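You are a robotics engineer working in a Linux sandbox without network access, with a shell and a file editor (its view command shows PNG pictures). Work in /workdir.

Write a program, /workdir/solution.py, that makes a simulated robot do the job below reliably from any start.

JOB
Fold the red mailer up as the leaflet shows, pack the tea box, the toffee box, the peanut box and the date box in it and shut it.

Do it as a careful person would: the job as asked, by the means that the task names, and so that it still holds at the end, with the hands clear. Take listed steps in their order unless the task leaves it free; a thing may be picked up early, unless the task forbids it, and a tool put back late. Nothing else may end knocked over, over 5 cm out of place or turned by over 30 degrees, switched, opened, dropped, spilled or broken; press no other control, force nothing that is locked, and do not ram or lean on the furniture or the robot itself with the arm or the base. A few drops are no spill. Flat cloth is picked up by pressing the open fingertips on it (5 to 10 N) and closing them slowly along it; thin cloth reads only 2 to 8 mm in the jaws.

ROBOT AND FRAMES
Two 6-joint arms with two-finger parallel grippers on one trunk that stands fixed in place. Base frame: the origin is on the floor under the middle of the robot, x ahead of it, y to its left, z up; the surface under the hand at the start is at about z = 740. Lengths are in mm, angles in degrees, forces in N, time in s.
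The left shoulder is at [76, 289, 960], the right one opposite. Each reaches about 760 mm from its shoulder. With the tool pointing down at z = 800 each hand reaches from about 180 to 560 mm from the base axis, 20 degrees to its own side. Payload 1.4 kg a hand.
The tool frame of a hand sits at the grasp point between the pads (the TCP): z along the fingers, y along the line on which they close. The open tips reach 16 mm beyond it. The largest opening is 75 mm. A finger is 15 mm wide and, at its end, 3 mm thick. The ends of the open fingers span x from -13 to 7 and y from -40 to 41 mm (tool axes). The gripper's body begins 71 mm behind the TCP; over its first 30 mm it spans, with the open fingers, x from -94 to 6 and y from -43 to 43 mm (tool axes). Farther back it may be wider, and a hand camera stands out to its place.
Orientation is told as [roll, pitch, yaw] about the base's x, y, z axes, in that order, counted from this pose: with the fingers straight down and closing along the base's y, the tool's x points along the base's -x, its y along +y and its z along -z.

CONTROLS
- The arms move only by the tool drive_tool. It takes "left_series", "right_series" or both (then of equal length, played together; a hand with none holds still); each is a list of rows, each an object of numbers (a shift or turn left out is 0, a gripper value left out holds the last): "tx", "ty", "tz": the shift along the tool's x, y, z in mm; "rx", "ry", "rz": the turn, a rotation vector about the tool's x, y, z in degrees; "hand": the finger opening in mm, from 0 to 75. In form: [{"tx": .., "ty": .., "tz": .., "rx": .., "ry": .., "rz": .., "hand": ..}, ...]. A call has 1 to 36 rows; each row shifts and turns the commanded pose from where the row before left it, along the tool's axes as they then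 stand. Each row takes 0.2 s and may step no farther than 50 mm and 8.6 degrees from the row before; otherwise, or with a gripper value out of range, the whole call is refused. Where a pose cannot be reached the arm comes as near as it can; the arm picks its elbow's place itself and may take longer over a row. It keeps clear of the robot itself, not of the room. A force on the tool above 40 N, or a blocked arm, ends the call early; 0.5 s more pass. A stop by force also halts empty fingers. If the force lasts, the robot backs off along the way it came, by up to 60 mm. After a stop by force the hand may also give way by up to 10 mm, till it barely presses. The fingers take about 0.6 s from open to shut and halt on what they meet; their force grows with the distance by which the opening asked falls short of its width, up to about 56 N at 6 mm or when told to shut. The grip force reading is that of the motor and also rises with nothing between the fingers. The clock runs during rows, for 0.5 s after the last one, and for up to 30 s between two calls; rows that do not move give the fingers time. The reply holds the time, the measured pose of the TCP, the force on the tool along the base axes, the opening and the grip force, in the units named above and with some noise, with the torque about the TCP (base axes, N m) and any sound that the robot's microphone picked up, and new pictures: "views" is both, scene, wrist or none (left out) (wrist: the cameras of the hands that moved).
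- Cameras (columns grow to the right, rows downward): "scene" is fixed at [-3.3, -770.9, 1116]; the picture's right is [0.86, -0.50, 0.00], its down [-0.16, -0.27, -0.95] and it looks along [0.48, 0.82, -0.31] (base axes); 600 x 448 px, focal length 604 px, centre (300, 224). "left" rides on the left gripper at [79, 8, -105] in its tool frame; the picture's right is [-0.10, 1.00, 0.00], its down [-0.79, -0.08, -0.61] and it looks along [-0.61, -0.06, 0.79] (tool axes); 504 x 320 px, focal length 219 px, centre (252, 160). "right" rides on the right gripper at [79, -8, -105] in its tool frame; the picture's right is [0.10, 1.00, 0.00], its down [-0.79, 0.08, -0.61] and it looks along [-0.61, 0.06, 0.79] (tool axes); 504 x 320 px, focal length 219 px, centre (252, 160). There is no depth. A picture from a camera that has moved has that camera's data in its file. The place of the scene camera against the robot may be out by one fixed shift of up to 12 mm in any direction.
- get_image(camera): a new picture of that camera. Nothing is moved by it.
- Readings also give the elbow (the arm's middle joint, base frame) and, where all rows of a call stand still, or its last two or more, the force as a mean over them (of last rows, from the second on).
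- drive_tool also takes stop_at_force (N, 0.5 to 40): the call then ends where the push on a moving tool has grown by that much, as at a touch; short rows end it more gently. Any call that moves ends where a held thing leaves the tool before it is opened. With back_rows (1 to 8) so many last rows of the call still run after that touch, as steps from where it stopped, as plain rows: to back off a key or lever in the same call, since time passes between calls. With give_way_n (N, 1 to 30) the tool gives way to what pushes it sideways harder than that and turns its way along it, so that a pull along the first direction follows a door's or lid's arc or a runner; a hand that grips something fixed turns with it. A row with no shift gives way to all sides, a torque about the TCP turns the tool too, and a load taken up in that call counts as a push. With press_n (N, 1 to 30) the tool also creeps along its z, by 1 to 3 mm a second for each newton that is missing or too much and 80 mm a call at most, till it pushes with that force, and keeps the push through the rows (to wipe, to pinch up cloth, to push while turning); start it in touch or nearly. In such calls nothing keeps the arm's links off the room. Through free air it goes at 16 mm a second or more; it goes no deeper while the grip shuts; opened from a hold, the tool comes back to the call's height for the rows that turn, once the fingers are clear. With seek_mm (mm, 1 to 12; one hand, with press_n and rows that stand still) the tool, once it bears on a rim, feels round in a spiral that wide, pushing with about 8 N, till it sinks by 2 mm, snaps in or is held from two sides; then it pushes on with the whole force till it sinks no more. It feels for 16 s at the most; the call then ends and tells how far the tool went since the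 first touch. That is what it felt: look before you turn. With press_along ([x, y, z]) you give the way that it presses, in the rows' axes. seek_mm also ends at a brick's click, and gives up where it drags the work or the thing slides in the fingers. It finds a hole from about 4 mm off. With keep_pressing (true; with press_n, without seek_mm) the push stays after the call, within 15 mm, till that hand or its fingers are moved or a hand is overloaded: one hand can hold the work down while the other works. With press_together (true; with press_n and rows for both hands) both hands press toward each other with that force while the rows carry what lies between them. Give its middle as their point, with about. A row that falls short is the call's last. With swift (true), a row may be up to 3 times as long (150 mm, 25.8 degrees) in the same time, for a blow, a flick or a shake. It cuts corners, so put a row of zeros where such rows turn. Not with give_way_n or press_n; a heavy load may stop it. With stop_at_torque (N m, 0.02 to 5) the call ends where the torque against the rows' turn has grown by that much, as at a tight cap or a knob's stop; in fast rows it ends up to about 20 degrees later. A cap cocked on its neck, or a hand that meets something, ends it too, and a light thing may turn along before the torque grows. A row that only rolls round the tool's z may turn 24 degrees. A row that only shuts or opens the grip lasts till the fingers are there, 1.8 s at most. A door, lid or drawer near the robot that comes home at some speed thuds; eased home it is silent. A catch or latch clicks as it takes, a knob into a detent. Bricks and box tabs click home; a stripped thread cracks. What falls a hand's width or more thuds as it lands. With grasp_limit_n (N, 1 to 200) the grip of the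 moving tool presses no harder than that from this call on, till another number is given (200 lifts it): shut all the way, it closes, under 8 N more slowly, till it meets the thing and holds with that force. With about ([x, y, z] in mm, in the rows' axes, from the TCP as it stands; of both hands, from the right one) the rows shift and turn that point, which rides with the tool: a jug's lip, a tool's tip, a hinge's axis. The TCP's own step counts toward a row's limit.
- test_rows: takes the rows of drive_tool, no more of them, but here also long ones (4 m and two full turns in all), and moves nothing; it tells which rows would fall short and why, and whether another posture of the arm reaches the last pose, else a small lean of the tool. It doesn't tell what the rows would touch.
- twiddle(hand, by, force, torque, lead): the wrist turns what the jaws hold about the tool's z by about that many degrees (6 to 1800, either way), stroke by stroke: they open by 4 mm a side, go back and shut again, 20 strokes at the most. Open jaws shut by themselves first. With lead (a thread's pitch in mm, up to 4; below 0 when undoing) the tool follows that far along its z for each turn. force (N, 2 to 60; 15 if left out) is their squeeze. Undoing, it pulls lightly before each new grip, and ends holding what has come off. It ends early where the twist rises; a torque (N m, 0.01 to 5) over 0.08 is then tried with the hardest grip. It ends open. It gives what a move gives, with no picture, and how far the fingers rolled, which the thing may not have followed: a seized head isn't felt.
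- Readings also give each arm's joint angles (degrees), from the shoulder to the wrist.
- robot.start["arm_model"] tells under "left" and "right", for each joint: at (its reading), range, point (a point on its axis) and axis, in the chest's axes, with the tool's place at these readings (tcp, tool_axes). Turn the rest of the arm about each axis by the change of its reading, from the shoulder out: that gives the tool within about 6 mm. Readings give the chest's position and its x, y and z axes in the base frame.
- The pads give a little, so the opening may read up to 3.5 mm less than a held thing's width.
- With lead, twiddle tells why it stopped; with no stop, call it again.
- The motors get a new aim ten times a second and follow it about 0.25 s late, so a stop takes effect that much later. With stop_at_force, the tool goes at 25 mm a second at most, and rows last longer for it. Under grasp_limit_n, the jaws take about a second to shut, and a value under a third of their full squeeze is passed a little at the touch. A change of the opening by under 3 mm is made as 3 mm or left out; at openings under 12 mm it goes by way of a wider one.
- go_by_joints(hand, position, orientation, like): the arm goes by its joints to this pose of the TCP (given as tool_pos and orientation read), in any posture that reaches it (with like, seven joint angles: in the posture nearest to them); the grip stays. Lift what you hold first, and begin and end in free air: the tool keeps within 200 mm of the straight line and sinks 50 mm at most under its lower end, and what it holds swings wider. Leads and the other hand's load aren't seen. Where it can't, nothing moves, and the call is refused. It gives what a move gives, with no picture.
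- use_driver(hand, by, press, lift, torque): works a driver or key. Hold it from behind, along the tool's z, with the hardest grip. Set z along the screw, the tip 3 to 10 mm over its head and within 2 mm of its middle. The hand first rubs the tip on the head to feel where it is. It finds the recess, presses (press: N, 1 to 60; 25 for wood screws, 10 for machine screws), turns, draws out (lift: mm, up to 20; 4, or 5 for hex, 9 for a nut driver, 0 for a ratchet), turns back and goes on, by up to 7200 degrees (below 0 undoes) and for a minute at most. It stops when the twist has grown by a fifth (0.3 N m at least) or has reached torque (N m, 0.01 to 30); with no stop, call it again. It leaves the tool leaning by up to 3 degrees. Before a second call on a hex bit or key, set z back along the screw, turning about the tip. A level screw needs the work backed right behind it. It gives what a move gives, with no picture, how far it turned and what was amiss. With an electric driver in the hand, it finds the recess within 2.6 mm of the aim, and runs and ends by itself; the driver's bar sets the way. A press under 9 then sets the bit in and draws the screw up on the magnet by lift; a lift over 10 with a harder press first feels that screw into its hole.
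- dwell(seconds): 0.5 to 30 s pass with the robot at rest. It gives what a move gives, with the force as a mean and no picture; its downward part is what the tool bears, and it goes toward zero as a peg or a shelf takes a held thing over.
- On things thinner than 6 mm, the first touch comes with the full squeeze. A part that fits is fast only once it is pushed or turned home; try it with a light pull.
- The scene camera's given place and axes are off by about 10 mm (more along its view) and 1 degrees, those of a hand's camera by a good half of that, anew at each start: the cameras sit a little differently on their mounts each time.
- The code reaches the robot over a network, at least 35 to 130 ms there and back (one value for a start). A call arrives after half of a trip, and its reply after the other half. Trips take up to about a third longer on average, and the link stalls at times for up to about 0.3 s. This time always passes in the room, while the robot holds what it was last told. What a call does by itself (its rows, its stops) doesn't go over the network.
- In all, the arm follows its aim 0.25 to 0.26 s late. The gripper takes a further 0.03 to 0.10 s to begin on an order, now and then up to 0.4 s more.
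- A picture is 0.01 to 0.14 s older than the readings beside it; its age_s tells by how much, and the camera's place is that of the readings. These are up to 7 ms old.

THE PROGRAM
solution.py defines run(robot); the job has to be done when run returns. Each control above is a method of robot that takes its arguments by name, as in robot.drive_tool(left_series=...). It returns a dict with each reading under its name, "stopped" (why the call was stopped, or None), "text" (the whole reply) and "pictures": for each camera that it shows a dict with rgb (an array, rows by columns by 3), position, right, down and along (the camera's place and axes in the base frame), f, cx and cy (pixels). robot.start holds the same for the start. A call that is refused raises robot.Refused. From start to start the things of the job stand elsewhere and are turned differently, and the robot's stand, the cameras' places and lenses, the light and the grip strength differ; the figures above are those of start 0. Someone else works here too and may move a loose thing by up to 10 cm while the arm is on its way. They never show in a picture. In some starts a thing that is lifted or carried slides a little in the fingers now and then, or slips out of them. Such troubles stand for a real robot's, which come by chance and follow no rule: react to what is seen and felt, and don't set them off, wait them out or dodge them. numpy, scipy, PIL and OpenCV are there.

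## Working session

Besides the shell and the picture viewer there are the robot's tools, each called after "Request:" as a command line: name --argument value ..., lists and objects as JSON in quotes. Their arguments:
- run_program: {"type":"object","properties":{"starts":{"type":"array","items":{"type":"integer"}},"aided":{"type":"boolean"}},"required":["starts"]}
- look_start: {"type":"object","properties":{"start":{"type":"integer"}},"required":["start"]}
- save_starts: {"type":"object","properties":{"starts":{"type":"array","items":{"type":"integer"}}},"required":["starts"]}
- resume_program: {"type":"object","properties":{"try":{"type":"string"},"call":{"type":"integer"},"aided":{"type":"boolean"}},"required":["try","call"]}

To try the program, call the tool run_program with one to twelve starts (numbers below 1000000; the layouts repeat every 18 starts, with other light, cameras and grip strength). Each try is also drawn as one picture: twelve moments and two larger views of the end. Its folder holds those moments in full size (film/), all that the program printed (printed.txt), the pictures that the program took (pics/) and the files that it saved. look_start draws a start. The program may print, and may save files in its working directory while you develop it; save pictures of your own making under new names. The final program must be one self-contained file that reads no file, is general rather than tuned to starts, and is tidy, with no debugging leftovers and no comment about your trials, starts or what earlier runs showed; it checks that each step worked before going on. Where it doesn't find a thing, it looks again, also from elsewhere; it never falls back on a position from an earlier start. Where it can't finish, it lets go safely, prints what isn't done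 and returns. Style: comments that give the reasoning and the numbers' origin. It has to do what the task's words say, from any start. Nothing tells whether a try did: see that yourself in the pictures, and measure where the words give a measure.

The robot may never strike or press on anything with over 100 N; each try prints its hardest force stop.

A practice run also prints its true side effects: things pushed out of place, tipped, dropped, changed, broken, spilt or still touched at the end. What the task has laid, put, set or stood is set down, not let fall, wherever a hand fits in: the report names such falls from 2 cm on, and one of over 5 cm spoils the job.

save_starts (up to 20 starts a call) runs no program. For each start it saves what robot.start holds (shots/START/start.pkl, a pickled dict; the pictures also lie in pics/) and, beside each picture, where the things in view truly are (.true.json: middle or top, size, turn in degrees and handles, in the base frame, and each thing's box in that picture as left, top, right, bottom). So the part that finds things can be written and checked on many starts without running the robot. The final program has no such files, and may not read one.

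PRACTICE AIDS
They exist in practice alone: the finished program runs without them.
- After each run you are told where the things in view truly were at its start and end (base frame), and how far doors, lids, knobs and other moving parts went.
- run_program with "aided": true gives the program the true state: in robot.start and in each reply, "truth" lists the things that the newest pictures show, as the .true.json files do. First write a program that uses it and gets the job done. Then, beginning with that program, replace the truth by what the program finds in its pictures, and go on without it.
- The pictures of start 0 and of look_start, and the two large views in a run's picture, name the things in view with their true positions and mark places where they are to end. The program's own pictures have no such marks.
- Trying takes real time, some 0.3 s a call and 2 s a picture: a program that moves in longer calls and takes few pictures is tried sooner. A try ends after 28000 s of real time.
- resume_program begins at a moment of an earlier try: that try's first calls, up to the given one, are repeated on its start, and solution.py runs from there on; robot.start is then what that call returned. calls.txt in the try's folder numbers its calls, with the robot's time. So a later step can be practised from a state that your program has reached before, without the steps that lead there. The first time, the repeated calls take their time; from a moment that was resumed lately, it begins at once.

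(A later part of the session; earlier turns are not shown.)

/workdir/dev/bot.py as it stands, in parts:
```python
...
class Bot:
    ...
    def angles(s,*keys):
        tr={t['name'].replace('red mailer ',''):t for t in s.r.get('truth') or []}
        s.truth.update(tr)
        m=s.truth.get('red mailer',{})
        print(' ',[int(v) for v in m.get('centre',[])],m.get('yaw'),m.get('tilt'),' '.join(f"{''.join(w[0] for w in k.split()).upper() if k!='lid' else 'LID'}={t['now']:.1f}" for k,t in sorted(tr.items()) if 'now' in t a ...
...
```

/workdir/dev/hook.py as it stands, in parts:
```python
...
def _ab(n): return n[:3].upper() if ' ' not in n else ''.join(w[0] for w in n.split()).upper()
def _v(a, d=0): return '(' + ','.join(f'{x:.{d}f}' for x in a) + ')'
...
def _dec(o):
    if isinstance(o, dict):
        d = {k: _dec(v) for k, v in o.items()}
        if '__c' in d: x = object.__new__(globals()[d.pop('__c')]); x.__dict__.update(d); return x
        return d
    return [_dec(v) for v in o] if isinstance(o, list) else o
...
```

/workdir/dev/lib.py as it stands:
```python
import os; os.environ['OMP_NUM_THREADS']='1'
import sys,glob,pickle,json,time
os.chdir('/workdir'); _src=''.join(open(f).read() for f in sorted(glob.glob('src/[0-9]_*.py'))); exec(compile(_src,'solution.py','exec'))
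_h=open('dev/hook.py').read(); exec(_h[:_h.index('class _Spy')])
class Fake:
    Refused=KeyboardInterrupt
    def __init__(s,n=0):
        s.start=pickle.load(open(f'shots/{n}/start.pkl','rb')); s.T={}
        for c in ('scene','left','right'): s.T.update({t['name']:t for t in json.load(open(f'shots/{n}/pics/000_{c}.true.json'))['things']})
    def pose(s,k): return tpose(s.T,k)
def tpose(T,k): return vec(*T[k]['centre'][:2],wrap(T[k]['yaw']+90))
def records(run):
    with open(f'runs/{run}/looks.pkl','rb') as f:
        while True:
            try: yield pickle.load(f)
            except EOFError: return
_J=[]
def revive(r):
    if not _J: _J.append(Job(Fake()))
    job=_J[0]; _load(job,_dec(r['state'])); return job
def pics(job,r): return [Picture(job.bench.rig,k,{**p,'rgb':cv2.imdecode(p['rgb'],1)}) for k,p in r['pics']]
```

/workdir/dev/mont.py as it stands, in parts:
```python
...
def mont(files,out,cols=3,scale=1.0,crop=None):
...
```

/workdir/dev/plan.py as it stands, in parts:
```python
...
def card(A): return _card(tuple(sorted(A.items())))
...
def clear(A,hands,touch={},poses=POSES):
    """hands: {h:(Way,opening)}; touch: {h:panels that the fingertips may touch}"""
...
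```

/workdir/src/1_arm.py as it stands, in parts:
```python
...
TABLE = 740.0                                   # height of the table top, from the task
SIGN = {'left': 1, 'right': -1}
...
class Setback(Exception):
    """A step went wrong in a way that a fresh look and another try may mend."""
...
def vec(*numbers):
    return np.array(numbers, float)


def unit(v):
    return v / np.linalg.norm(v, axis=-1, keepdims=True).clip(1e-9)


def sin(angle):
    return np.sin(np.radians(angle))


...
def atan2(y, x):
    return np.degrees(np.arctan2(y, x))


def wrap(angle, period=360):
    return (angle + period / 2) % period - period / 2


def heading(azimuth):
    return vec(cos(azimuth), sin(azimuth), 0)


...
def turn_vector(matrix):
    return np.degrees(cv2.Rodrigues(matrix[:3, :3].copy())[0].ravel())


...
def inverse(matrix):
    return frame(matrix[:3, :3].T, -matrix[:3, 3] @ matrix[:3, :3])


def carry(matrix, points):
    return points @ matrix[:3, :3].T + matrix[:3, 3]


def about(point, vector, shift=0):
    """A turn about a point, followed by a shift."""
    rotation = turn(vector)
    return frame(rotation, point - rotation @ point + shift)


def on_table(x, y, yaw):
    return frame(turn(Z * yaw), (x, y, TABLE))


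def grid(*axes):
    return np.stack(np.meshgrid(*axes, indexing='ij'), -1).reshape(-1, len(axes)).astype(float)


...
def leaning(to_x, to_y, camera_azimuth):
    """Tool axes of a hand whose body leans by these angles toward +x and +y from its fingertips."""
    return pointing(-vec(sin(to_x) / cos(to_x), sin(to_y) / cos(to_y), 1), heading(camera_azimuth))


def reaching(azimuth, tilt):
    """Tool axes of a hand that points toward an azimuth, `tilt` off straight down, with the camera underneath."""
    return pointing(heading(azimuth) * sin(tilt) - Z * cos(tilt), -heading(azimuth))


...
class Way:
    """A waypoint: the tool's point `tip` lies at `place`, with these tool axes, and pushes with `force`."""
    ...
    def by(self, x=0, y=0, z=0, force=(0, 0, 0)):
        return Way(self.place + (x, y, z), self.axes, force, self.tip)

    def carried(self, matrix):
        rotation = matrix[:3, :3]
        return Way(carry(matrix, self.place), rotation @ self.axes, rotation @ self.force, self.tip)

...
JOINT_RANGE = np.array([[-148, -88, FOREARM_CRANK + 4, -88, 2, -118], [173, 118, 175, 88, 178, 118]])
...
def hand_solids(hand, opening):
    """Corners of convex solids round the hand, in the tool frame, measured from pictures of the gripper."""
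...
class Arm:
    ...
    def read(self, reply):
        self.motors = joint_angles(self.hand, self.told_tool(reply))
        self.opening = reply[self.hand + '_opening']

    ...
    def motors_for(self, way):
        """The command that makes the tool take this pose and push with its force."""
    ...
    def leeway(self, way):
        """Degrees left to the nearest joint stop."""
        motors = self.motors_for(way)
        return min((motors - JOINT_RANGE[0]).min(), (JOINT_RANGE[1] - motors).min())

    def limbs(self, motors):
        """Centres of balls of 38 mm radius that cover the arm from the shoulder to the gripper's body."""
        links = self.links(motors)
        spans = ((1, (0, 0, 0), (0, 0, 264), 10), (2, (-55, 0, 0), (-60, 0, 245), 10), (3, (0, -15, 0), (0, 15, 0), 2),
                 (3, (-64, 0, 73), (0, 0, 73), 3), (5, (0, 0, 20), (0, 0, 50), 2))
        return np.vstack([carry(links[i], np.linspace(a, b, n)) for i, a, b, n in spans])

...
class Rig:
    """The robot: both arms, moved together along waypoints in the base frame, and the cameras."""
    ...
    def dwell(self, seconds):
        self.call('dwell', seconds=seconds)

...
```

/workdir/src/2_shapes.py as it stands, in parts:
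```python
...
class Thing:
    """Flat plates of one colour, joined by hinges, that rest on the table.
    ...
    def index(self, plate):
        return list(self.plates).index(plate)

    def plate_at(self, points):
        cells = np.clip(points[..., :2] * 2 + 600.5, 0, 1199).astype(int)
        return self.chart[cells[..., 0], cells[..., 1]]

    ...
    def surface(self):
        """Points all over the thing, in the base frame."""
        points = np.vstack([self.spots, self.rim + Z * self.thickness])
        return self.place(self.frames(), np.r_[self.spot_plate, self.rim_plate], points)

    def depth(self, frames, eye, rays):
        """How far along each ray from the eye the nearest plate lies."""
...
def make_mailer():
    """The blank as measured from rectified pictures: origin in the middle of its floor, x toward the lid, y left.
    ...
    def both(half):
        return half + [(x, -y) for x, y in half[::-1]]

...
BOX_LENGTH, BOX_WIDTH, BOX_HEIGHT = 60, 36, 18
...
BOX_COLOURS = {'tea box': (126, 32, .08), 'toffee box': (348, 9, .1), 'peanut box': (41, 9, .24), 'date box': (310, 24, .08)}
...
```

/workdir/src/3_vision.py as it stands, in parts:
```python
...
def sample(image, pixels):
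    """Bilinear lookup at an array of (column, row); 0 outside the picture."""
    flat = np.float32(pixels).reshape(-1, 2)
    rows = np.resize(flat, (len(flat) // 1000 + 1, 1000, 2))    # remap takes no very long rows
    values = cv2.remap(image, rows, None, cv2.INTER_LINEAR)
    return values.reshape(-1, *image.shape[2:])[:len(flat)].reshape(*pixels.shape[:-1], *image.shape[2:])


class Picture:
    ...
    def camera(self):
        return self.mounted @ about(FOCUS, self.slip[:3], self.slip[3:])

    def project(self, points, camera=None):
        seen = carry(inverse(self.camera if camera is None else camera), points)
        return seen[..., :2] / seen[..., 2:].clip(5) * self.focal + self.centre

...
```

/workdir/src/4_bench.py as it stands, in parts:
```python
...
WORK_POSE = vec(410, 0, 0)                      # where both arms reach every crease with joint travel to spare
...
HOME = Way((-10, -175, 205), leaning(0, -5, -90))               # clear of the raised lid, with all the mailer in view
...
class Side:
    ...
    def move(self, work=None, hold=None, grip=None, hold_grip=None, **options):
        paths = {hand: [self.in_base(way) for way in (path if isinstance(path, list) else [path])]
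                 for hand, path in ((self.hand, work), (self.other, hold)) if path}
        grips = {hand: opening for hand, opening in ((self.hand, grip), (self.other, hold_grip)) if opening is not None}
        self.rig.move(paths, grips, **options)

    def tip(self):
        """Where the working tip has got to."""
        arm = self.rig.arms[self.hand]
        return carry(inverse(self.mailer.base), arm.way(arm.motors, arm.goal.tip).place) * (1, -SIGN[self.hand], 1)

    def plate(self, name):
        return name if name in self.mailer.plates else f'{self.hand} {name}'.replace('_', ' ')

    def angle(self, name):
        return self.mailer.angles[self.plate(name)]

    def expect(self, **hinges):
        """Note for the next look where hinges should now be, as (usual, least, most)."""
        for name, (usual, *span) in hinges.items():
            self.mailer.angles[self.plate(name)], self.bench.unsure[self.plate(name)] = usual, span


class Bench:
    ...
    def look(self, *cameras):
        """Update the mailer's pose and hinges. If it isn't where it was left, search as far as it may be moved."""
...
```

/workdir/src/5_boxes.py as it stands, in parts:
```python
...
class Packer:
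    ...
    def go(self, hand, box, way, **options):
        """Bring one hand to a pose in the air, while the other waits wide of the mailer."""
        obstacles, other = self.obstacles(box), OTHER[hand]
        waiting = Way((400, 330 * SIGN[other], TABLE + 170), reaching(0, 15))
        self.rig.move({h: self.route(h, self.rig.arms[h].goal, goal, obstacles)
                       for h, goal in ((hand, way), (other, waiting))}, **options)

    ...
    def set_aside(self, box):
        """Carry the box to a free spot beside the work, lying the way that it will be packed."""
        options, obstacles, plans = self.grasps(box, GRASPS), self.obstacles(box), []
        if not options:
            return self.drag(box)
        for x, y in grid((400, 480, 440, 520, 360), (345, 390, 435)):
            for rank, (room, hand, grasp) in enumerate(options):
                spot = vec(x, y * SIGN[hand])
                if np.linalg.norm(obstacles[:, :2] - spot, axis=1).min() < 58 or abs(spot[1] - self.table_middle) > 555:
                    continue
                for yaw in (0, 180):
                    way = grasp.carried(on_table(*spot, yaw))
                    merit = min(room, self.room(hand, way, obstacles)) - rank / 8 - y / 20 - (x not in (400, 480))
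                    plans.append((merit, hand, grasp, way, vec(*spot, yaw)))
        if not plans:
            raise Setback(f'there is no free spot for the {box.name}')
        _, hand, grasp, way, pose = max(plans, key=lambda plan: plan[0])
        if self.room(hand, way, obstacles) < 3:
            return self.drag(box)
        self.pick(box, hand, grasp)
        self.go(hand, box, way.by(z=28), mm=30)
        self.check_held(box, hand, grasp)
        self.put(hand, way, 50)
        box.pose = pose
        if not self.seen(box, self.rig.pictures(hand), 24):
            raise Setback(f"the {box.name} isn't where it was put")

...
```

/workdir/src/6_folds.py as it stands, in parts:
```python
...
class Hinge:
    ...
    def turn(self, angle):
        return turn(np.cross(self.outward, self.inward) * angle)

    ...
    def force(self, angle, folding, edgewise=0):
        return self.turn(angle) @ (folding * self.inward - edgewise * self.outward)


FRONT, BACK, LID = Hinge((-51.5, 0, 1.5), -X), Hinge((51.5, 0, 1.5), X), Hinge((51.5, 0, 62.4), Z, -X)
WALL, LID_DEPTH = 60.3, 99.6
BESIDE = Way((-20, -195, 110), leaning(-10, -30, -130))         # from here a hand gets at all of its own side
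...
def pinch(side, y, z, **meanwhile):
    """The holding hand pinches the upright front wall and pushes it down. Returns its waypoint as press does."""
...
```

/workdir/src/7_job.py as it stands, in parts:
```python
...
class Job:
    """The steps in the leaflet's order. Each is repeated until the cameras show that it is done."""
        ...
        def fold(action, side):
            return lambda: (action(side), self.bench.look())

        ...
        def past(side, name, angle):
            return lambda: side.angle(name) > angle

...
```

```bash
cd /workdir; ./ed <<'E'
@@ 6
def under_front(angle, edgewise=0, folding=0):
...
def leave_side_wall(side):
==>
def lift_back(side):
    """No finger gets under flat card, so a pad pushed against an edge lifts it by friction. The edge of the lid's wing
    is far enough from the back crease for that to take under 2 N. A first lift leaves a gap, and the second goes with
    the finger under the card."""
    inward, push = heading(160.4), heading(155)                 # square to that edge; a little toward the holding finger
    low, high = turn(6 * heading(70.4)) @ reaching(70.4, 42), reaching(90, 45)
    edge = Way((196, -105, 0), low, tip=(7, -25 * np.sign(low[:, 1] @ inward), 16))
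    short, spot = edge.by(*(-8 * inward)), Way((8, 20, 3), leaning(-17, 8, 90))
    holding = press(side, spot, work=[edge.by(-80, -80, 130), edge.by(0, -20, 60), short.by(z=30)], grip=50)
    side.move([short.by(z=8), short.by(z=2), short.by(z=-5)], mm=8)
    off = side.tip() * Z
    side.move([short.by(*off, force=inward - 3 * Z), edge.by(*off, force=4 * inward - 3 * Z)], mm=5)
    off += np.clip((side.tip() - edge.place) @ inward, -2, 3) * inward

    def at(angle, edgewise=7, under=0, folding=1.7):
        late = np.interp(angle, (25, 70), (0, 1))
        place = BACK.at(angle, 144.5 - 19.5 * late * bool(under), -105) - under * (1 - late) * Z
        axes = low @ turn(turn_vector(low.T @ high) * np.clip((angle - 10) / 85, 0, 1))
        return Way(off + place, axes, BACK.turn(angle) @ (edgewise * push + folding * min(1, angle / 10) * Z), edge.tip)

    side.move(edge.by(*off, force=7 * push - 2.5 * Z), holding(*(-3 * push[:2])), mm=6)
    side.move([at(angle) for angle in (5, 15, 25, 34)], mm=14, wait=8)
    side.move([at(25), at(18), at(14).by(), at(14).by(*(-12 * inward))], holding(), mm=20)
    side.move([edge.by(*(off - 12 * inward + 3 * Z)), edge.by(*(off + 3 * Z), force=5 * push)], mm=10)
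    side.move([at(angle, np.interp(angle, (25, 70), (5, 0)), 14) for angle in (10, 25, 35, 45, 60, 75, 86, 97)], mm=12)
    side.rig.dwell(5)
    free = at(45, 0, 1, 0)
    side.move([at(80, 0, 1), at(60, 0, 1, 0), free, free.by(0, -60, 20)], mm=25)
    side.expect(back=(46, 0, 75))
    side.move(free.by(-20, -110, 40), [spot, spot.by(z=5), spot.by(-10, 10, 60), spot.by(-10, 60, 90)], mm=25)
    side.bench.both(HOME)


def on_front_wall(angle, y=-36, radius=36):
    """A grip on the front wall's faces."""
    return Way(FRONT.at(angle, radius, y, 0), FRONT.turn(angle - 90) @ leaning(0, -42, -90))


def shut_on_card(side, hand, squeeze=25):
    side.rig.move(grips={hand: 0}, grasp_limit_n=squeeze, wait=4)
    if not 1 < side.rig.arms[hand].opening < 8:
        raise Setback("the card isn't between the fingers")


def lift_front(side):
    """Pressing the raised back wall flat rocks the blank's front into the air, where the jaws take the front wall.
    Carried to the work pose and brought down upright, it folds against the table."""
    def on_back(angle):
        return Way(BACK.at(angle, 42, 45, -1.5), leaning(-5, 30, 90))

    def gripping(angle, rock):
        return on_front_wall(angle).carried(about(BACK.point, rock * Y))

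    back, front = side.angle('back'), side.angle('front')
    start = gripping(front, back)
    short = start.by(*(-50 * start.axes[:, 2]))
    side.move(short.by(y=-30, z=20), [on_back(back).by(-40, 60, 90), on_back(back + 22)], grip=55, hold_grip=0)
    side.move(hold=[on_back(angle) for angle in np.linspace(back, 0, 5)] + [on_back(0).by(force=-4 * Z)], mm=8)
    side.move([short, start], mm=20)
    shut_on_card(side, side.hand, 35)
    side.move(hold=[on_back(0), on_back(0).by(z=30), on_back(0).by(0, 140, 120)], mm=25)
    side.mailer.pose = WORK_POSE
    side.move([start, gripping(front, back / 2), gripping(front, 15), gripping(30, 5)], mm=12)
    side.move([gripping(angle, 0).by(force=-4 * Z) for angle in (45, 62, 78, 94)], degrees=4)
    side.rig.dwell(2)
    side.move([gripping(angle, 0).by(force=-2 * Z) for angle in (78, 62, 45)])
    side.move(gripping(45, 0), grip=30, wait=2)
    side.expect(front=(45, 0, 75))
    side.move(gripping(45, 0).by(*(-55 * gripping(45, 0).axes[:, 2])), mm=20)
    side.bench.both(HOME)


def under_front(angle, edgewise=0, folding=0):
    """The shut fingers' side against the raised front wall's edge."""
    return Way(FRONT.at(angle, WALL, -55) + (-4, 0, -19), leaning(-10, -30, -90), FRONT.force(angle, folding, edgewise))


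def leave_side_wall(side):
@@ 6
def catch_edge(side, way, toward):
...
def lift_back(side):
==>
def lift_back(side):
@@ 6
def pad_edge(axes, toward, opening):
...
def press(
==>
def press(
@@ 6
    side.move(hold=spot, hold_grip=0, grasp_limit_n=25, wait=4)
...
between the fingers")
==>
    shut_on_card(side, side.other)
@@ 6
    side.move(start, grip=0, grasp_limit_n=35, wait=4)
...
between the fingers")
==>
    shut_on_card(side, side.hand, 35)
@@ 6
    """Lift the side's edge, raise the outer wall
...
    off = off * (0, 0, 1)

==>
    """Raise the outer wall, roll the inner wall over the ears and lock its tab in the floor. To begin with, the holding
    hand tilts the mailer, so that the fingers get under the side's edge."""
@@ 6
        return Way(off + place + under * axes[:, 2], axes,
==>
        return Way(place + under * axes[:, 2], axes,
@@ 6
    side.move([gap.by(0, -30, 15), gap.by(0, -20), gap.by(0, 3, force=Y)], grip=0, mm=15)
==>
    other_is_up = side.mailer.angles[side.other + ' outer'] > 45
    holding = pinch(side, *((36, 36) if other_is_up else (46, 34)), work=[BESIDE.by(y=-30), gap.by(0, -30, 30)], grip=0)
    side.move([gap.by(0, -30, 15), gap.by(0, -28)], [holding().by(), holding().by().carried(about(93 * Y, -6 * X, 5 * Z))], mm=10)
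    side.move(gap.by(0, 5), mm=15)
    side.move(gap.by(0, 3, force=Y), [holding().by(), holding()], mm=8)
@@ 7
            ('lift the front wall', fold(lift_front, right), past(right, 'front', 24), 3),
            ('lift the back wall', fold(lift_back, right), past(right, 'back', 32), 3),
==>
            ('lift the back wall', fold(lift_back, right), past(right, 'back', 30), 4),
            ('lift the front wall', fold(lift_front, right), past(right, 'front', 28), 3),
@@ 7
        return all(abs(self.mailer.pose[:2] - WORK_POSE[:2]) < 7) and abs(wrap(self.mailer.pose[2])) < 2.5
==>
        return all(abs(self.mailer.pose[:2] - WORK_POSE[:2]) < (12, 20)) and abs(wrap(self.mailer.pose[2])) < 6
@@ 4
        """One stroke toward the work pose.
...
(about 0.4)."""
==>
        """One stroke toward the work pose. Two fingertips, wide apart, press the blank and carry it along: their
        friction on the card (0.6 or more) beats the card's on the table (about 0.4)."""
@@ 4
        paths = {}
...
        self.rig.move({hand: [path[-1].by(force=-3 * Z),
==>
        paths, push = {}, np.interp(abs(yaw), (10, 30), (6, 12))    # a turn needs a firm hold; a light one is more exact
        for hand, s in SIGN.items():
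            radii = np.arange(60, 70 / max(sin(abs(yaw) / 2), .45), 5)             # keeps clear of the table's edge
            patches = middle + s * radii[:, None, None] * heading(90 - yaw / 2) + grid((-10, 10), (-10, 10), [0])
            radius = radii[(self.mailer.plate_at(carry(inverse(self.mailer.base), patches)) >= 0).all(1)].max()
            places = np.array([centre + radius * s * heading(90 + angle) for centre, angle in stops])
            for tilt in range(5, 46, 5):                        # the more upright a finger, the steadier its pressure
                ways = [Way(place, reaching(atan2(place[1] - 300 * s, place[0] - 60), tilt)) for place in places]
                if min(self.rig.arms[hand].leeway(way.by(z=up)) for way in ways for up in (0, 70)) > 15:
                    break
            paths[hand] = [way.by(force=push * (.42 * unit(b.place - a.place) - Z))
                           for a, b in zip(ways, ways[1:]) if np.linalg.norm(b.place - a.place) > 1 for way in (a, b)]
        self.rig.move({hand: [path[0].by(z=70), path[0].by(z=10)] for hand, path in paths.items()},
                      dict.fromkeys(SIGN, 0), grasp_limit_n=25, wait=2)
        self.rig.move({hand: [path[0].by(z=-2), path[0].by(force=-push * Z), *path] for hand, path in paths.items()}, mm=10)
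        self.rig.move({hand: [path[-1].by(force=-3 * Z),
@@ 5
        leaflet = max(670, way.place[0] + 45) - max(body[:, 0].max(), balls[:, 0].max())
==>
        parts = np.vstack([body, balls + 30 * X])               # the leaflet's board stands behind the work, leaning back
        leaflet = max(670, way.place[0] + 45) - (parts[:, 0] - (parts[:, 2] - TABLE) / 2).max()
@@ 5
    def drag(self, box):
...
        self.rig.move(grips={hand: 75})
==>
    def nudge(self, box):
        """Where the jaws can't get round the box, the shut fingers push it from one side toward open table."""
        hand = 'left' if box.pose[1] > 0 else 'right'
        obstacles, plans = self.obstacles(box), []
        azimuth = atan2(box.pose[1] - 300 * SIGN[hand], box.pose[0] - 60)
        for direction, tilt in grid(np.arange(0, 360, 30), (10, 25, 38, 46)):
            way_out, axes = heading(direction), reaching(azimuth, tilt)
            gap = np.linalg.norm(obstacles[:, :2] - box.pose[:2] - 45 * way_out[:2], axis=1).min()
            for behind in (32, 42, 52):
                way = Way(carry(box.base, 8 * Z) - behind * way_out, axes)
                if self.room(hand, way, np.vstack([obstacles, box.surface()]), 8) > 3:
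                    gain = min(gap, 70) + 20 * way_out[:2] @ unit(vec(440, 350 * SIGN[hand]) - box.pose[:2]) - behind / 10
                    plans.append((gain, way, way.by(*((behind + 20) * way_out))))
        if not plans:
            raise Setback(f'the {box.name} is out of reach')
        _, start, end = max(plans, key=lambda plan: plan[0])
        self.go(hand, box, start.by(z=35), grips={hand: 8})
        self.rig.move({hand: [start, end, end.by(z=45)]}, mm=8)
        self.rig.move(grips={hand: 75})
@@ 5
def hand_faces(hand):
    """Planes of the open hand's solids,
==>
def hand_faces(hand, opening):
    """Planes of the hand's solids,
@@ 5
             for solid in hand_solids(hand, 75)]
==>
             for solid in hand_solids(hand, opening)]
@@ 5
    def room(self, hand, way, obstacles):
==>
    def room(self, hand, way, obstacles, opening=75):
@@ 5
hand_faces(hand)
        things
==>
hand_faces(hand, opening)
        things
E
sed -i 's/self.drag(box)/self.nudge(box)/' src/5_boxes.py; sed -i 's/Packer.drag/Packer.nudge/g' dry; time ./dry 17; ./dry -q 0 1 7 12 15 | grep -v "pick\|^==" | cut -c1-160
```

```text
LAYOUT 17
== find the mailer and the boxes 0
   find_commands:344 6 lj4:3@0
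== make room 18
   pick date box [ 665. -302. -101.] right 36.0 32.0 set_aside:1034
== lay the blank straight 35
== calibrate the arms 46
== lift the back wall 66
   lift_back:1180 22 r8-arm22:9@16 r6-arm22:10@17
   lift_back:1183 9 r8-arm22:7@2
== lift the front wall 98
   lift_front:1216 10 l5-left wing:-5@0 l1-lid:-1@1 l0-back:-1@2
   lift_front:1218 25 rplat:-62@12 rj4:1@5 rtable:-76@12
   lift_front:1219 16 rplat:-23@0
   lift_front:1221 9 rplat:-9@8
   lift_front:1222 3 rplat:-9@0
   lift_front:1224 3 rplat:3@0
== stand the back wall up 128
== stand the front wall up 162
== fold the right ears in 192
== fold the left ears in 251
== roll and lock the left wall 311
== roll and lock the right wall 354
== pack the four boxes 397
   pick date box [ 400. -345.  180.] right 60.0 42.0 pack:1079
   put:1012 3 r4-right ridge:-4@0
   put:1013 4 r2-right ridge:1@0
   pick tea box [442. 459.  80.] left 60.0 42.0 pack:1079
   put:1012 3 l4-left ridge:-4@0
   put:1013 4 l2-left ridge:1@0
   pick peanut box [ 483. -364.  -23.] right 60.0 27.0 pack:1079
   pack:1085 13 r4-tuck:2@5
   put:1012 3 r3-right ridge:-2@0
   pick toffee box [561. 333. 107.] left 60.0 27.0 pack:1079
   pack:1085 13 l4-tuck:2@5
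   put:1012 3 l-box:4@0 l3-left ridge:-2@0
== fold the tuck in 483
== fold the right wing in 512
== fold the left wing in 542
== shut the lid 572
   shut_lid:1432 11 l0-tuck:2@10
The mailer is folded, packed and shut.
time 600 calls 272
LAYOUT 0
   put:1012 3 l4-left ridge:-4@0
   put:1013 4 l2-left ridge:1@0
   put:1012 3 r4-right ridge:-4@0
   put:1013 4 r2-right ridge:1@0
   pack:1085 13 l4-tuck:2@5
   put:1012 3 l3-left ridge:-2@0
   pack:1085 13 r4-tuck:2@5
   put:1012 3 r-box:4@0 r3-right ridge:-2@0
The mailer is folded, packed and shut.
time 624 calls 290
LAYOUT 1
   put:1012 3 l4-left ridge:-4@0
   put:1013 4 l2-left ridge:1@0
   put:1012 3 r4-right ridge:-4@0
   put:1013 4 r2-right ridge:1@0
   pack:1085 13 l4-tuck:2@5
   put:1012 3 l3-left ridge:-2@0
   pack:1085 13 r4-tuck:2@5
   put:1012 3 r-box:4@0 r3-right ridge:-2@0
The mailer is folded, packed and shut.
time 650 calls 303
LAYOUT 7
   put:1012 3 r4-right ridge:-4@0
   put:1013 4 r2-right ridge:1@0
   put:1012 3 l4-left ridge:-4@0
   put:1013 4 l2-left ridge:1@0
   pack:1085 13 r4-tuck:2@5
   put:1012 3 r3-right ridge:-2@0
   pack:1085 13 l4-tuck:2@5
   put:1012 3 l-box:4@0 l3-left ridge:-2@0
The mailer is folded, packed and shut.
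time 630 calls 290
LAYOUT 12
   put:1012 3 r4-right ridge:-4@0
   put:1013 4 r2-right ridge:1@0
   put:1012 3 l4-left ridge:-4@0
   put:1013 4 l2-left ridge:1@0
   pack:1085 13 r4-tuck:2@5
   put:1012 3 r3-right ridge:-2@0
   pack:1085 13 l4-tuck:2@5
   put:1012 3 l-box:4@0 l3-left ridge:-2@0
The mailer is folded, packed and shut.
time 616 calls 281
LAYOUT 15
   put:1012 3 l4-left ridge:-4@0
   put:1013 4 l2-left ridge:1@0
   put:1012 3 r4-right ridge:-4@0
   put:1013 4 r2-right ridge:1@0
   pack:1085 13 l4-tuck:2@5
   put:1012 3 l3-left ridge:-2@0
   pack:1085 13 r4-tuck:2@5
   put:1012 3 r-box:4@0 r3-right ridge:-2@0
The mailer is folded, packed and shut.
time 614 calls 282
real	0m14.374s
user	0m10.965s
sys	0m3.348s
```

```bash
cd /workdir; cat > tmp/g2.py <<'E'
exec(open('/workdir/dev/lib.py').read())
job=Job(Fake(17)); arm=job.bench.rig.arms['right']; B=on_table(398,0,0)
pts=np.vstack(hand_solids('right',50))
def ev(w):
    w=w.carried(B); W=carry(w.tool,pts); L=arm.limbs(arm.motors_for(w)); m=arm.motors_for(w); j=np.minimum(m-JOINT_RANGE[0],JOINT_RANGE[1]-m)
    return f'j{j.argmin()+1}:{j.min():.0f},p{min(np.maximum(W[:,0]-140,W[:,2]-893).min(),np.maximum(L[12:,0]-178,L[12:,2]-931).min()):.0f},t{W[pts[:,2]<-20,2].min()-740:.0f}'
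for cam in (-90,):
  for phi in (42,50,60,70):
    g=lambda a,rock:Way(FRONT.at(a,40,-50,0),FRONT.turn(a-90)@leaning(0,-phi,cam)).carried(about(BACK.point,rock*Y))
    o=f'{cam} {phi}'
    for a,r in ((0,32),(0,46),(0,60),(20,40),(45,15),(62,0),(94,0)): w=g(a,r); o+=f' | {a},{r} '+ev(w)+(' '+ev(w.by(*(-45*w.axes[:,2]))) if a==0 else '')
    print(o)
E
python3 tmp/g2.py
```

```text
-90 42 | 0,32 j4:3,p3,t60 j3:-2,p-8,t78 | 0,46 j3:18,p56,t99 j3:12,p46,t123 | 0,60 j3:35,p116,t132 j3:33,p108,t161 | 20,40 j3:28,p89,t109 | 45,15 j3:21,p65,t70 | 62,0 j3:21,p43,t46 | 94,0 j5:49,p134,t60
-90 50 | 0,32 j4:-8,p-8,t57 j4:-16,p-4,t73 | 0,46 j3:15,p59,t95 j3:9,p45,t116 | 0,60 j3:32,p114,t120 j3:29,p109,t145 | 20,40 j3:24,p90,t97 | 45,15 j3:18,p49,t58 | 62,0 j3:18,p27,t32 | 94,0 j5:42,p132,t38
-90 60 | 0,32 j4:-19,p-23,t53 j4:-28,p-9,t65 | 0,46 j3:14,p40,t79 j3:8,p59,t95 | 0,60 j3:29,p91,t97 j3:26,p115,t116 | 20,40 j3:21,p67,t74 | 45,15 j3:16,p26,t34 | 62,0 j3:17,p28,t8 | 94,0 j5:32,p122,t11
-90 70 | 0,32 j4:-25,p-10,t42 j4:-28,p-24,t50 | 0,46 j4:14,p30,t60 j3:10,p35,t71 | 0,60 j3:27,p83,t74 j5:25,p86,t87 | 20,40 j3:20,p55,t51 | 45,15 j4:14,p34,t12 | 62,0 j4:8,p35,t-15 | 94,0 j5:23,p121,t-15
```

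```bash
cd /workdir; ./ed <<'E'
@@ 6
def on_front_wall(angle, y=-36, radius=36):
...
def shut_on_card(
==>
def shut_on_card(
@@ 6
    def gripping(angle, rock):
...
    side.bench.both(HOME)
==>
    def gripping(angle, rock=0):
        """Flatter than 62 degrees the hand would meet the trunk; shutting jaws bend the wall by the difference."""
        place = carry(about(BACK.point, rock * Y), FRONT.at(angle, 36, -45, 0))
        return Way(place, FRONT.turn(max(angle + rock, 62) - 90) @ leaning(0, -40, -90))

    back = side.angle('back')
    start, end = gripping(side.angle('front'), back), gripping(72)
    short = start.by(*(-50 * start.axes[:, 2]))
    side.move(short.by(y=-30, z=20), [on_back(back).by(-60, 60, 90), on_back(back + 35)], grip=60, hold_grip=0)
    side.move(hold=[on_back(angle) for angle in np.linspace(back, 0, 5)] + [on_back(0).by(force=-4 * Z)], mm=8)
    side.move([short, start], mm=20)
    shut_on_card(side, side.hand, 35)
    side.move(hold=[on_back(0), on_back(0).by(z=30), on_back(0).by(0, 140, 120)], mm=24)
    side.mailer.pose = WORK_POSE
    side.move([gripping(62 - back, back), gripping(45, 22), gripping(64, 5)], mm=12)
    side.move([gripping(angle).by(force=-4 * Z) for angle in (72, 83, 94)], degrees=4)
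    side.rig.dwell(2)
    side.move(end.by(force=-2 * Z))
    side.move(end, grip=60, wait=3)
    side.expect(front=(45, 0, 75))
    side.move(end.by(*(-55 * end.axes[:, 2])), mm=20)
    side.bench.both(HOME)
E
./dry 17 | sed -n '/lift the back/,/stand the front/p'; python3 - <<'E'
import pickle
m=pickle.load(open('/workdir/runs/046_start1/marks.pkl','rb')); m.append(('lift the back wall',)+m[-1][1:]); pickle.dump(m,open('/workdir/runs/046_start1/marks.pkl','wb'))
E
./mk cheat resume=046_start1:"lift the back"
```

```text
== lift the back wall 66
   lift_back:1180 22 r8-arm22:9@16 r6-arm22:10@17
   lift_back:1183 9 r8-arm22:7@2
== lift the front wall 98
== stand the back wall up 122
== stand the front wall up 155
('lift the back wall', 187)
```

Request:
resume_program --try "046_start1" --call 187 --aided true

```text
start 1: the program ran to its end; ended at 986 s after 458 calls; force stops 0; side effects: none; picture: runs/051_start1/film.png
truly, at the start (base frame, mm): red mailer middle [469.0, 4.0, 741.0], turned 43.0 degrees; tea box middle [638.0, 319.0, 749.0], turned -48.0 degrees; red mailer inside top [466.0, 7.0, 743.0], turned 43.0 degrees; toffee box middle [456.0, 323.0, 749.0], turned 57.0 degrees; peanut box middle [606.0, -313.0, 749.0], turned 139.0 degrees; date box middle [466.0, -256.0, 749.0], turned -109.0 degrees; red mailer left inner wall middle [329.0, -125.0, 741.0], turned to -0.0 degrees (shut 90.0, open 0.0); red mailer left wall top middle [353.0, -103.0, 741.0], turned to -0.0 degrees (shut 90.0, open 0.0); red mailer left outer wall middle [378.0, -80.0, 741.0], turned to -0.0 degrees (shut 90.0, open 0.0); red mailer left back ear middle [332.0, -13.0, 741.0], turned to 0.0 degrees (shut 90.0, open 0.0); red mailer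 left front ear middle [441.0, -132.0, 741.0], turned to -0.0 degrees (shut 90.0, open 0.0); red mailer left lid wing middle [282.0, 53.0, 741.0], turned to 0.0 degrees (shut 90.0, open 0.0); red mailer back wall middle [413.0, 64.0, 741.0], turned to -0.0 degrees (shut 90.0, open 0.0); red mailer front wall middle [525.0, -56.0, 741.0], turned to 0.0 degrees (shut 90.0, open 0.0); red mailer lid middle [359.0, 123.0, 741.0], turned to -0.0 degrees (shut 90.0, open 0.0); red mailer tuck flap middle [307.0, 180.0, 741.0], turned to -0.0 degrees (shut 90.0, open 0.0)
truly, at the end (base frame, mm): red mailer middle [426.0, 6.0, 741.0], turned -89.0 degrees; tea box middle [408.0, 39.0, 752.0], turned -87.0 degrees; red mailer inside top [430.0, 6.0, 743.0], turned -89.0 degrees; toffee box middle [452.0, 49.0, 752.0], turned 87.0 degrees; peanut box middle [495.0, -347.0, 749.0], turned 91.0 degrees; date box middle [449.0, -23.0, 752.0], turned -90.0 degrees; red mailer left lid wing middle [475.0, 111.0, 852.0], turned to 1.4 degrees (shut 90.0, open 0.0); red mailer right lid wing middle [480.0, -97.0, 853.0], turned to 1.4 degrees (shut 90.0, open 0.0); red mailer left wall top middle [424.0, 96.0, 803.0], turned to 85.8 degrees (shut 90.0, open 0.0); red mailer right wall top middle [428.0, -84.0, 803.0], turned to 83.7 degrees (shut 90.0, open 0.0); red mailer tuck flap middle [479.0, 7.0, 929.0], turned to -0.7 degrees (shut 90.0, open 0.0); red mailer left outer wall middle [424.0, 100.0, 772.0], turned to 89.6 degrees (shut 90.0, open 0.0); red mailer right outer wall middle [428.0, -88.0, 772.0], turned to 89.6 degrees (shut 90.0, open 0.0); red mailer left inner wall middle [424.0, 92.0, 773.0], turned to 93.5 degrees (shut 90.0, open 0.0); red mailer right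 inner wall middle [428.0, -80.0, 774.0], turned to 95.6 degrees (shut 90.0, open 0.0); red mailer left front ear middle [395.0, 95.0, 770.0], turned to 89.4 degrees (shut 90.0, open 0.0)
truly, parts that move: red mailer left inner wall turns from 90 (shut) to 0 (open) degrees: -0 at the start, -0 to 106.7 on the way, 93.5 at the end; red mailer left wall top turns from 90 (shut) to 0 (open) degrees: -0 at the start, -0.2 to 94.4 on the way, 85.8 at the end; red mailer left outer wall turns from 90 (shut) to 0 (open) degrees: -0 at the start, -0.2 to 90.5 on the way, 89.6 at the end; red mailer left back ear turns from 90 (shut) to 0 (open) degrees: 0 at the start, -27.8 to 148.2 on the way, 89.4 at the end; red mailer left front ear turns from 90 (shut) to 0 (open) degrees: -0 at the start, -13.5 to 153.1 on the way, 89.4 at the end; red mailer left lid wing turns from 90 (shut) to 0 (open) degrees: 0 at the start, 0 to 6.1 on the way, 1.4 at the end; red mailer back wall turns from 90 (shut) to 0 (open) degrees: -0 at the start, -0 to 148.3 on the way, 89.4 at the end; red mailer front wall turns from 90 (shut) to 0 (open) degrees: 0 at the start, 0 to 142.9 on the way, 90.3 at the end
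```

```bash
cd /workdir; ./s -l
```

```text
### 051_start1
ltbw#187 |d(1,-0,0) s0.97 BAC=47/46
ltfw#203 |d(1,-1,0) s0.97 FRO=49/49
stbwu#218 |d(0,0,0) s0.96 BAC=87/87 LID=0/2
stfwu#230 |d(1,-0,-0) s0.59 FRO=103/84
ftrei#242 |d(0,0,1) s0.57 FRO=103/83 BAC=88/87 LID=0/1 RFE=91/89 RBE=80/81
ftlei#262 |d(0,-1,1) s0.89 FRO=85/83 BAC=88/87 LID=0/2 LFE=88/87 LBE=82/84
raltlw#282 |d(-0,-1,1) s0.87 LO=92/90 LR=69/86 LI=88/94
raltrw#313 |d(0,-0,0) s0.88 RO=92/90 RR=68/84 RI=87/96
ptfb#344 |d(-1,-1,0) s0.91 |d(-1,1,-0) s0.94 |d(-1,-1,0) s0.98 |Looking for the tea box again: the tea box isn't seen in the mailer |Trying to pack the four boxes: the tea box isn't in view |d(0,0,1) s0.88 |Looking for the tea box again: the tea box is out of reach |Trying to pack the four boxes: the tea box isn't in view |d(0,0,1) s0.88 |Looking for the tea box again: the tea box is out of reach |Trying to pack the four boxes: the tea box isn't in view |d(0,0,1) s0.87 |Looking for the tea box again: the tea box is out of reach |Trying to pack the four boxes: the tea box isn't in view |d(-0,0,1) s0.88 |Looking for the tea box again: the tea box is out of reach |Trying to pack the four boxes: the tea box isn't in view |d(0,-0,1) s0.87 |Looking for the tea box again: the tea box is out of reach |Trying to pack the four boxes: the tea box isn't in view |d(0,0,1) s0.88 LFE=78/89 |Looking for the tea box again: the tea box is out of reach |Trying to pack the four boxes: the tea box isn't in view |d(0,0,1) s0.87 RFE=80/89 |Looking for the tea box again: the tea box is out of reach |Trying to pack the four boxes: the tea box isn't in view |d(-0,0,1) s0.86 |Looking for the tea box again: the tea box is out of reach |Trying to pack the four boxes: the tea box isn't in view |d(-0,-0,1) s0.87 |Looking for the tea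 box again: the tea box is out of reach |Trying to pack the four boxes: the tea box isn't in view |d(0,0,1) s0.87 LFE=81/89 |Giving up: it didn't work in 12 tries. Not done: pack the four boxes; fold the tuck in; fold the right wing in; fold the left wing in; shut the lid.
== end #645 t986 cpu19
```

```bash
cd /workdir; sed -n '/== pack the/,/Looking/p' runs/051_start1/out.txt | cut -c1-140 | sed 's/  *$//' | grep -v "go:"
```

```text
== pack the four boxes #344 t644
  seen 346 tof True (396,346,0) d(2,-3,1) z0
  .347 pick:994 l(-18,348,3)F(6,-0,-8)o75
  .348 pick:999 l(-19,349,5)F(3,-0,-3)o75
  .349 pick:1000 l(-18,349,7)F(3,-0,-4)o59
  .350 pick:1002 l(-19,348,34)F(2,-0,-2)o59
 look 354 (420,-1,3) d(-1,-1,0) s0.91 0.2s
  .355 pack:1085 l(13,36,33)F(1,-0,-1)o59
  .356 put:1011 l(14,35,9)F(1,-0,-1)o59 M=(432,6,2)
  .357 put:1012 l(14,35,8)F(0,-0,-0)o65 M=(431,8,1)
  .358 put:1013 l(15,36,60)F(1,-0,-0)o65
  .359 pack:1088 l(-41,36,100)F(0,-0,-0)o75
  seen 360 tof True (440,36,181) d(1,-0,-0) z3
  .361 pack:1092 l(-39,205,110)F(-0,-1,0)o75
  seen 363 dat True (398,-343,0) d(-1,4,-1) z0
  .364 pick:994 r(-51,-337,3)F(7,-1,-11)o74
  .365 pick:999 r(-51,-338,6)F(5,-1,-8)o75
  .366 pick:1000 r(-50,-338,7)F(5,-1,-8)o59
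  .367 pick:1002 r(-51,-337,36)F(3,-1,-5)o59
 look 371 (417,7,1) d(-1,1,-0) s0.94 0.2s
  .372 pack:1085 r(12,-34,32)F(1,0,-2)o59
  .373 put:1011 r(14,-33,9)F(1,0,-3)o59 M=(430,7,1)
  .374 put:1012 r(14,-33,9)F(2,0,-3)o65 M=(428,3,3)
  .375 put:1013 r(15,-33,60)F(1,0,-2)o65
  .376 pack:1088 r(-42,-34,100)F(-0,-0,1)o75
  seen 377 dat True (443,-28,3) d(3,0,1) z3
  .378 pack:1092 r(-42,-198,112)F(0,-0,-0)o75
  seen 380 tea True (473,348,-1) d(1,-3,-0) z0
  .381 pick:994 l(63,342,1)F(2,-0,-3)o75
  .382 pick:999 l(62,342,3)F(1,-0,-1)o75
  .383 pick:1000 l(63,342,4)F(1,-0,-2)o59
  .384 pick:1002 l(61,342,33)F(1,-0,-1)o59
 look 388 (415,0,3) d(-1,-1,0) s0.98 0.2s
  .389 pack:1085 l(-16,36,31)F(-0,0,1)o59
  .390 put:1011 l(-14,34,9)F(0,0,-1)o59 M=(428,4,2)
  .391 put:1012 l(-12,34,8)F(0,0,0)o65 M=(426,6,1)
  .392 put:1013 l(-13,37,59)F(-0,-0,1)o65
  .393 pack:1088 l(-39,36,100)F(-0,-0,-0)o75
  seen 394 tea False (395,34,3) d(-1,-3,0) z3
  .395 pack:1092 l(-40,202,110)F(-0,-0,0)o75
Looking for the tea box again: the tea box isn't seen in the mailer
```

```bash
cd /workdir; sed -n '/== lift the back/,/== stand the back/p' runs/051_start1/out.txt | sed 's/ l([^ ]*-2[0-9])o0 r/ r/; s/  *$//' | cut -c1-150
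```

```text
== lift the back wall #187 t274
  .188 press:1130 l(7,22,11)F(-0,-0,1)o14 r(202,-107,34)F(-2,-2,4)o50 M=(423,1,2)
  .189 press:1131 l(2,22,-3)F(-0,0,-20)o0
  .190 lift_back:1165 r(201,-108,-2)F(-0,-0,2)o50
  .191 lift_back:1167 r(193,-105,-3)F(-5,1,-1)o50
  .192 lift_back:1176 r(191,-103,-3)F(-7,2,-1)o50
  .193 lift_back:1177 r(165,-104,76)F(-7,2,-0)o50 BAC=22 LID=14 M=(421,2,1) RW=13
  .194 lift_back:1178 r(198,-109,35)F(-2,-2,4)o50 BAC=5 LID=0 RW=1
  .195 lift_back:1179 r(191,-102,5)F(-4,2,-1)o50
  .196 lift_back:1180 r(39,-105,128)F(-2,0,-1)o50 BAC=90 LID=7 RW=8 TUC=-2
  .197 lift_back:1181
  .198 lift_back:1183 r(144,-166,114)F(-1,-0,1)o50 BAC=46 LID=1 RW=2
  .199 lift_back:1185 l(-1,82,94)F(-1,-0,2)o0 r(122,-214,135)F(-1,-1,2)o50
  .200 lift_back:1186 l(-9,178,204)F(-0,-0,2)o75 r(-11,-176,206)F(-0,0,2)o75
 look 203 (410,-0,1) d(1,-0,0) s0.97 BAC=47/46 0.3s
== lift the front wall #203 t314
  .204 lift_front:1209 l(56,46,41)F(-0,0,0)o36 r(-64,-107,156)F(-2,-2,3)o59
  .205 lift_front:1210 l(93,46,3)F(0,-0,-4)o0 BAC=44 M=(439,3,1) tilt=44
  .206 lift_front:1211 r(-48,-46,103)F(0,0,-1)o59
  .207 shut_on_card:1190 r(-40,-44,110)F(-0,0,-1)o3 BAC=47 FRO=11 M=(440,3,0) tilt=47
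  .208 lift_front:1213 l(93,187,122)F(0,-0,-1)o0 BAC=-69
  .209 lift_front:1215 r(-51,-35,60)F(-3,-2,1)o3 BAC=6 FRO=48 M=(441,13,0) tilt=14
  .210 lift_front:1216 r(-40,-41,40)F(-2,-2,-1)o3 BAC=44 FRO=89 M=(435,9,0) tilt=0
  .211 lift_front:1217
  .212 lift_front:1218 r(-59,-42,38)F(-0,-0,-3)o3 FRO=70 M=(429,6,0)
  .213 lift_front:1219 r(-62,-43,38)F(-1,-2,1)o60 FRO=48 M=(430,6,0)
  .214 lift_front:1221 r(-77,-81,77)F(-0,-0,-0)o60
  .215 lift_front:1222 l(-8,175,207)F(-0,0,-1)o75 r(-12,-176,206)F(-0,0,2)o75
 look 218 (418,3,-0) d(1,-1,0) s0.97 FRO=49/49 0.3s
== stand the back wall up #218 t342
```

```bash
cd /workdir; ./ed <<'E'
@@ 3
def scan(thing, pictures, name, angles):
...
    thing.angles[name] = angles[np.argmax(scores)]
==>
def covered(thing, frames, picture):
    """The pixels that the thing would cover."""
    image = np.zeros(picture.clear.shape, np.uint8)
    for outline, motion in zip(thing.outlines, frames):
        corners = np.int32(picture.project(carry(motion, outline)) * 8)
        cv2.polylines(cv2.fillPoly(image, [corners], 1, shift=3), [corners], True, 1, shift=3)
    return image > 0


def scan(thing, pictures, name, angles):
    """Set a hinge to the angle at which the thing best covers its colour, and at which its plates' edges lie best on
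    edges in the pictures, which also works for red before red. Between equals, the believed angle is kept."""
    believed, rim, scores = thing.angles[name], thing.moves[thing.index(name)][thing.rim_plate], []
    evidence = [picture.evidence(thing.colour) for picture in pictures]
    shades = [np.log(cv2.GaussianBlur(picture.rgb[..., 0], (0, 0), .7) + 25) for picture in pictures]
    for angle in angles:
        thing.angles[name] = angle
        frames, score = thing.frames(), -PRIOR * min(abs(angle - believed), 25)
        points, ahead = (thing.place(frames, thing.rim_plate[rim], thing.rim[rim] + Z * thing.thickness / 2 + shift)
                         for shift in (0, thing.rim_way[rim]))
        for picture, colour, shade in zip(pictures, evidence, shades):
            eye, pixels = picture.camera[:3, 3], picture.project(points)
            along = picture.project(ahead) - pixels
            across = sample(shade, pixels[:, None] + np.arange(-3, 4)[:, None] * (unit(along)[:, None, ::-1] * (1, -1)))
            contrast = abs(across[:, 2:] - across[:, :-2]).max(1)
            weights = ~thing.hides(eye, points) * sample(picture.clear, pixels) * np.linalg.norm(along, axis=1).clip(0, 1.2)
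            score += weights @ np.log(contrast.clip(.04, .2) / NEUTRAL) + colour[covered(thing, frames, picture)].sum() / AREA
        scores.append(score)
    thing.angles[name] = angles[np.argmax(scores)]
PRIOR, NEUTRAL, AREA = .3, .1, 15
@@ 2
        outlines = [np.array(plate[3], float) for plate in plates.values()]
==>
        outlines = [np.array(plate[3], float) for plate in plates.values()]
        self.outlines = [np.c_[outline, np.full(len(outline), thickness / 2)] for outline in outlines]
@@ 2
        return nearest

==>
        return nearest

    def hides(self, eye, points):
        return self.depth(self.frames(), eye, unit(points - eye)) < np.linalg.norm(points - eye, axis=1) - 6

@@ 2
        self.lift = 0 
==>
        self.screen = None                                      # another thing that may hide this one
        self.lift = 0 
@@ 2
def make_box(name):
...
BOX_COLOURS[name])
==>
def make_box(name, mailer):
    outline = np.array([(-1, -1), (1, -1), (1, 1), (-1, 1)]) * (BOX_WIDTH / 2, BOX_LENGTH / 2)
    box = Thing(name, {'box': (None, None, None, outline)}, BOX_HEIGHT, BOX_COLOURS[name])
    box.screen = mailer
    return box
@@ 3
    offsets = np.arange(-reach - 3, reach + 3.1, .5)
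==>
    points = np.tile(thing.rim, (2, 1)) + upper[:, None] * Z * thing.thickness
    if thing.screen:
        keep = keep[~thing.screen.hides(picture.camera[:3, 3], thing.place(frames, plates, points)[keep] - 3 * Z)]
    offsets = np.arange(-reach - 3, reach + 3.1, .5)
@@ 3
    points = np.tile(thing.rim, (2, 1))[found] + upper[found, None] * Z * thing.thickness
    return plates[found], points, normals
==>
    return plates[found], points[found], normals
@@ 4
        self.rig, self.mailer, self.boxes = Rig(robot), make_mailer(), [make_box(name) for name in BOX_COLOURS]
==>
        self.rig, self.mailer = Rig(robot), make_mailer()
        self.boxes = [make_box(name, self.mailer) for name in BOX_COLOURS]
@@ 4
            for name, (least, most) in self.unsure.items():
==>
            mailer.angles.update({name: angles[name] for name in self.unsure})
            for name, (least, most) in [*self.unsure.items()] * min(len(self.unsure), 2):
E
sed -i 's/points)\[keep\] - 3 \* Z)\]/points)[keep])]/' src/3_vision.py
cat > tmp/l1.py <<'E'
exec(open('/workdir/dev/lib.py').read())
import copy
def test(runs,show=True):
    tot=[]
    for run in runs:
        prev=None
        for r in records(run):
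            if r['kind']!='look': continue
            un=list(r['state']['bench']['unsure'])
            for tag,src in (('ok',r),('undone',prev)):
                if not un or src is None: continue
                job=revive(r); b=job.bench; st=_dec(src['state'])
                for h,a in st['rig']['arms'].items(): b.rig.arms[h].__dict__.update(a.__dict__)
                P=pics(job,src)[-3:]; b.rig.pictures=lambda *a:P
                try: b.look()
                except Setback: pass
                A=b.mailer.angles; d=[abs(A[k]-src['A'].get(k,0)) for k in un]; tot.append(min(max(d),30))
                if show and (max(d)>5 or b.support<.8): print(run,r['n'],tag,f's{b.support:.2f}',*[f'{_ab(k)}={A[k]:.0f}/{src["A"].get(k,0):.0f}{"" if src["age"].get(k,0)>src["n"]-4 else "?"}' for k in un])
            prev=r
    print('mean',np.mean(tot).round(1),len(tot))
test(sys.argv[1:])
E
time python3 tmp/l1.py 051_start1
```

```text
051_start1 242 ok s0.80 FRO=85/84
051_start1 262 ok s0.80 RBE=87/81 RFE=88/89 FRO=85/83 BAC=87/87 LID=0/1
051_start1 262 undone s0.80 RBE=-12/-12 RFE=1/-1 FRO=85/84 BAC=87/86 LID=-0/1
051_start1 282 undone s0.80 LBE=-11/-12 LFE=1/-1 FRO=85/83 BAC=87/87 LID=0/1
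051_start1 313 undone s0.71 LO=1/0? LR=82/-0 LI=100/0
051_start1 344 ok s0.88 RO=90/90 RR=79/84 RI=97/96
mean 3.7 15
real	0m11.499s
user	0m11.346s
sys	0m0.080s
```

```bash
cd /workdir; cat > ov <<'E'
#!/usr/bin/env python3
"""ov run n [n..]: overlay of the model after look"""
exec(open('/workdir/dev/lib.py').read())
sys.path.insert(0,'dev'); from mont import mont
ims=[]; raw='-r' in sys.argv
for r in records(sys.argv[1]):
    if r['kind']=='look' and str(r['n']) in sys.argv[2:]:
        job=revive(r); b=job.bench; P=pics(job,r)[-3:]; b.rig.pictures=lambda *a:P
        try: b.look()
        except Setback as e: print(e)
        m=b.mailer; F=m.frames(); print(_v(m.pose),{_ab(k):round(v) for k,v in m.angles.items()})
        for p in P:
            u=p.project(m.surface()); c=(u.min(0)+u.max(0))/2; s=max((u.max(0)-u.min(0)+30)/(420,320))
            px=grid(np.arange(-160,160),np.arange(-210,210))[:,::-1].reshape(320,420,2)*s+c; im=np.uint8(sample(p.rgb.clip(0,255),px))[...,::-1].copy()
            for t in [m]+[x for x in b.boxes if x.lift]:
                W=t.place(t.frames(),t.rim_plate,t.rim+Z*(1.5 if t is m else 18)); W=W[~m.hides(p.camera[:3,3],W)]
                for q in [] if raw else (p.project(W)-c)/s+(210,160): cv2.circle(im,np.int32(q.round()).tolist(),0,(0,255,255))
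            ims.append(im if p.name=='scene' else im[::-1,::-1].copy())
mont(ims,'tmp/m.png',3)
E
chmod +x ov; ./ov 051_start1 242 404
```

```text
(426,2,2) {'FRO': 85, 'BAC': 87, 'LID': 0, 'TUC': -2, 'LFE': 1, 'LBE': -12, 'LW': 1, 'LO': -1, 'LR': 1, 'LI': 1, 'RFE': 0, 'RBE': -13, 'RW': 0, 'RO': 0, 'RR': 1, 'RI': 1}
```

```bash
cd /workdir; grep " look" runs/051_start1/out.txt | sed -n 12,13p;  ./ov 051_start1 242 $(grep " look" runs/051_start1/out.txt | sed -n 12p | cut -d' ' -f3) >/dev/null
```

```text
 look 420 (414,4,1) d(0,0,1) s0.88 0.2s
 look 445 (414,4,1) d(0,0,1) s0.88 0.2s
```

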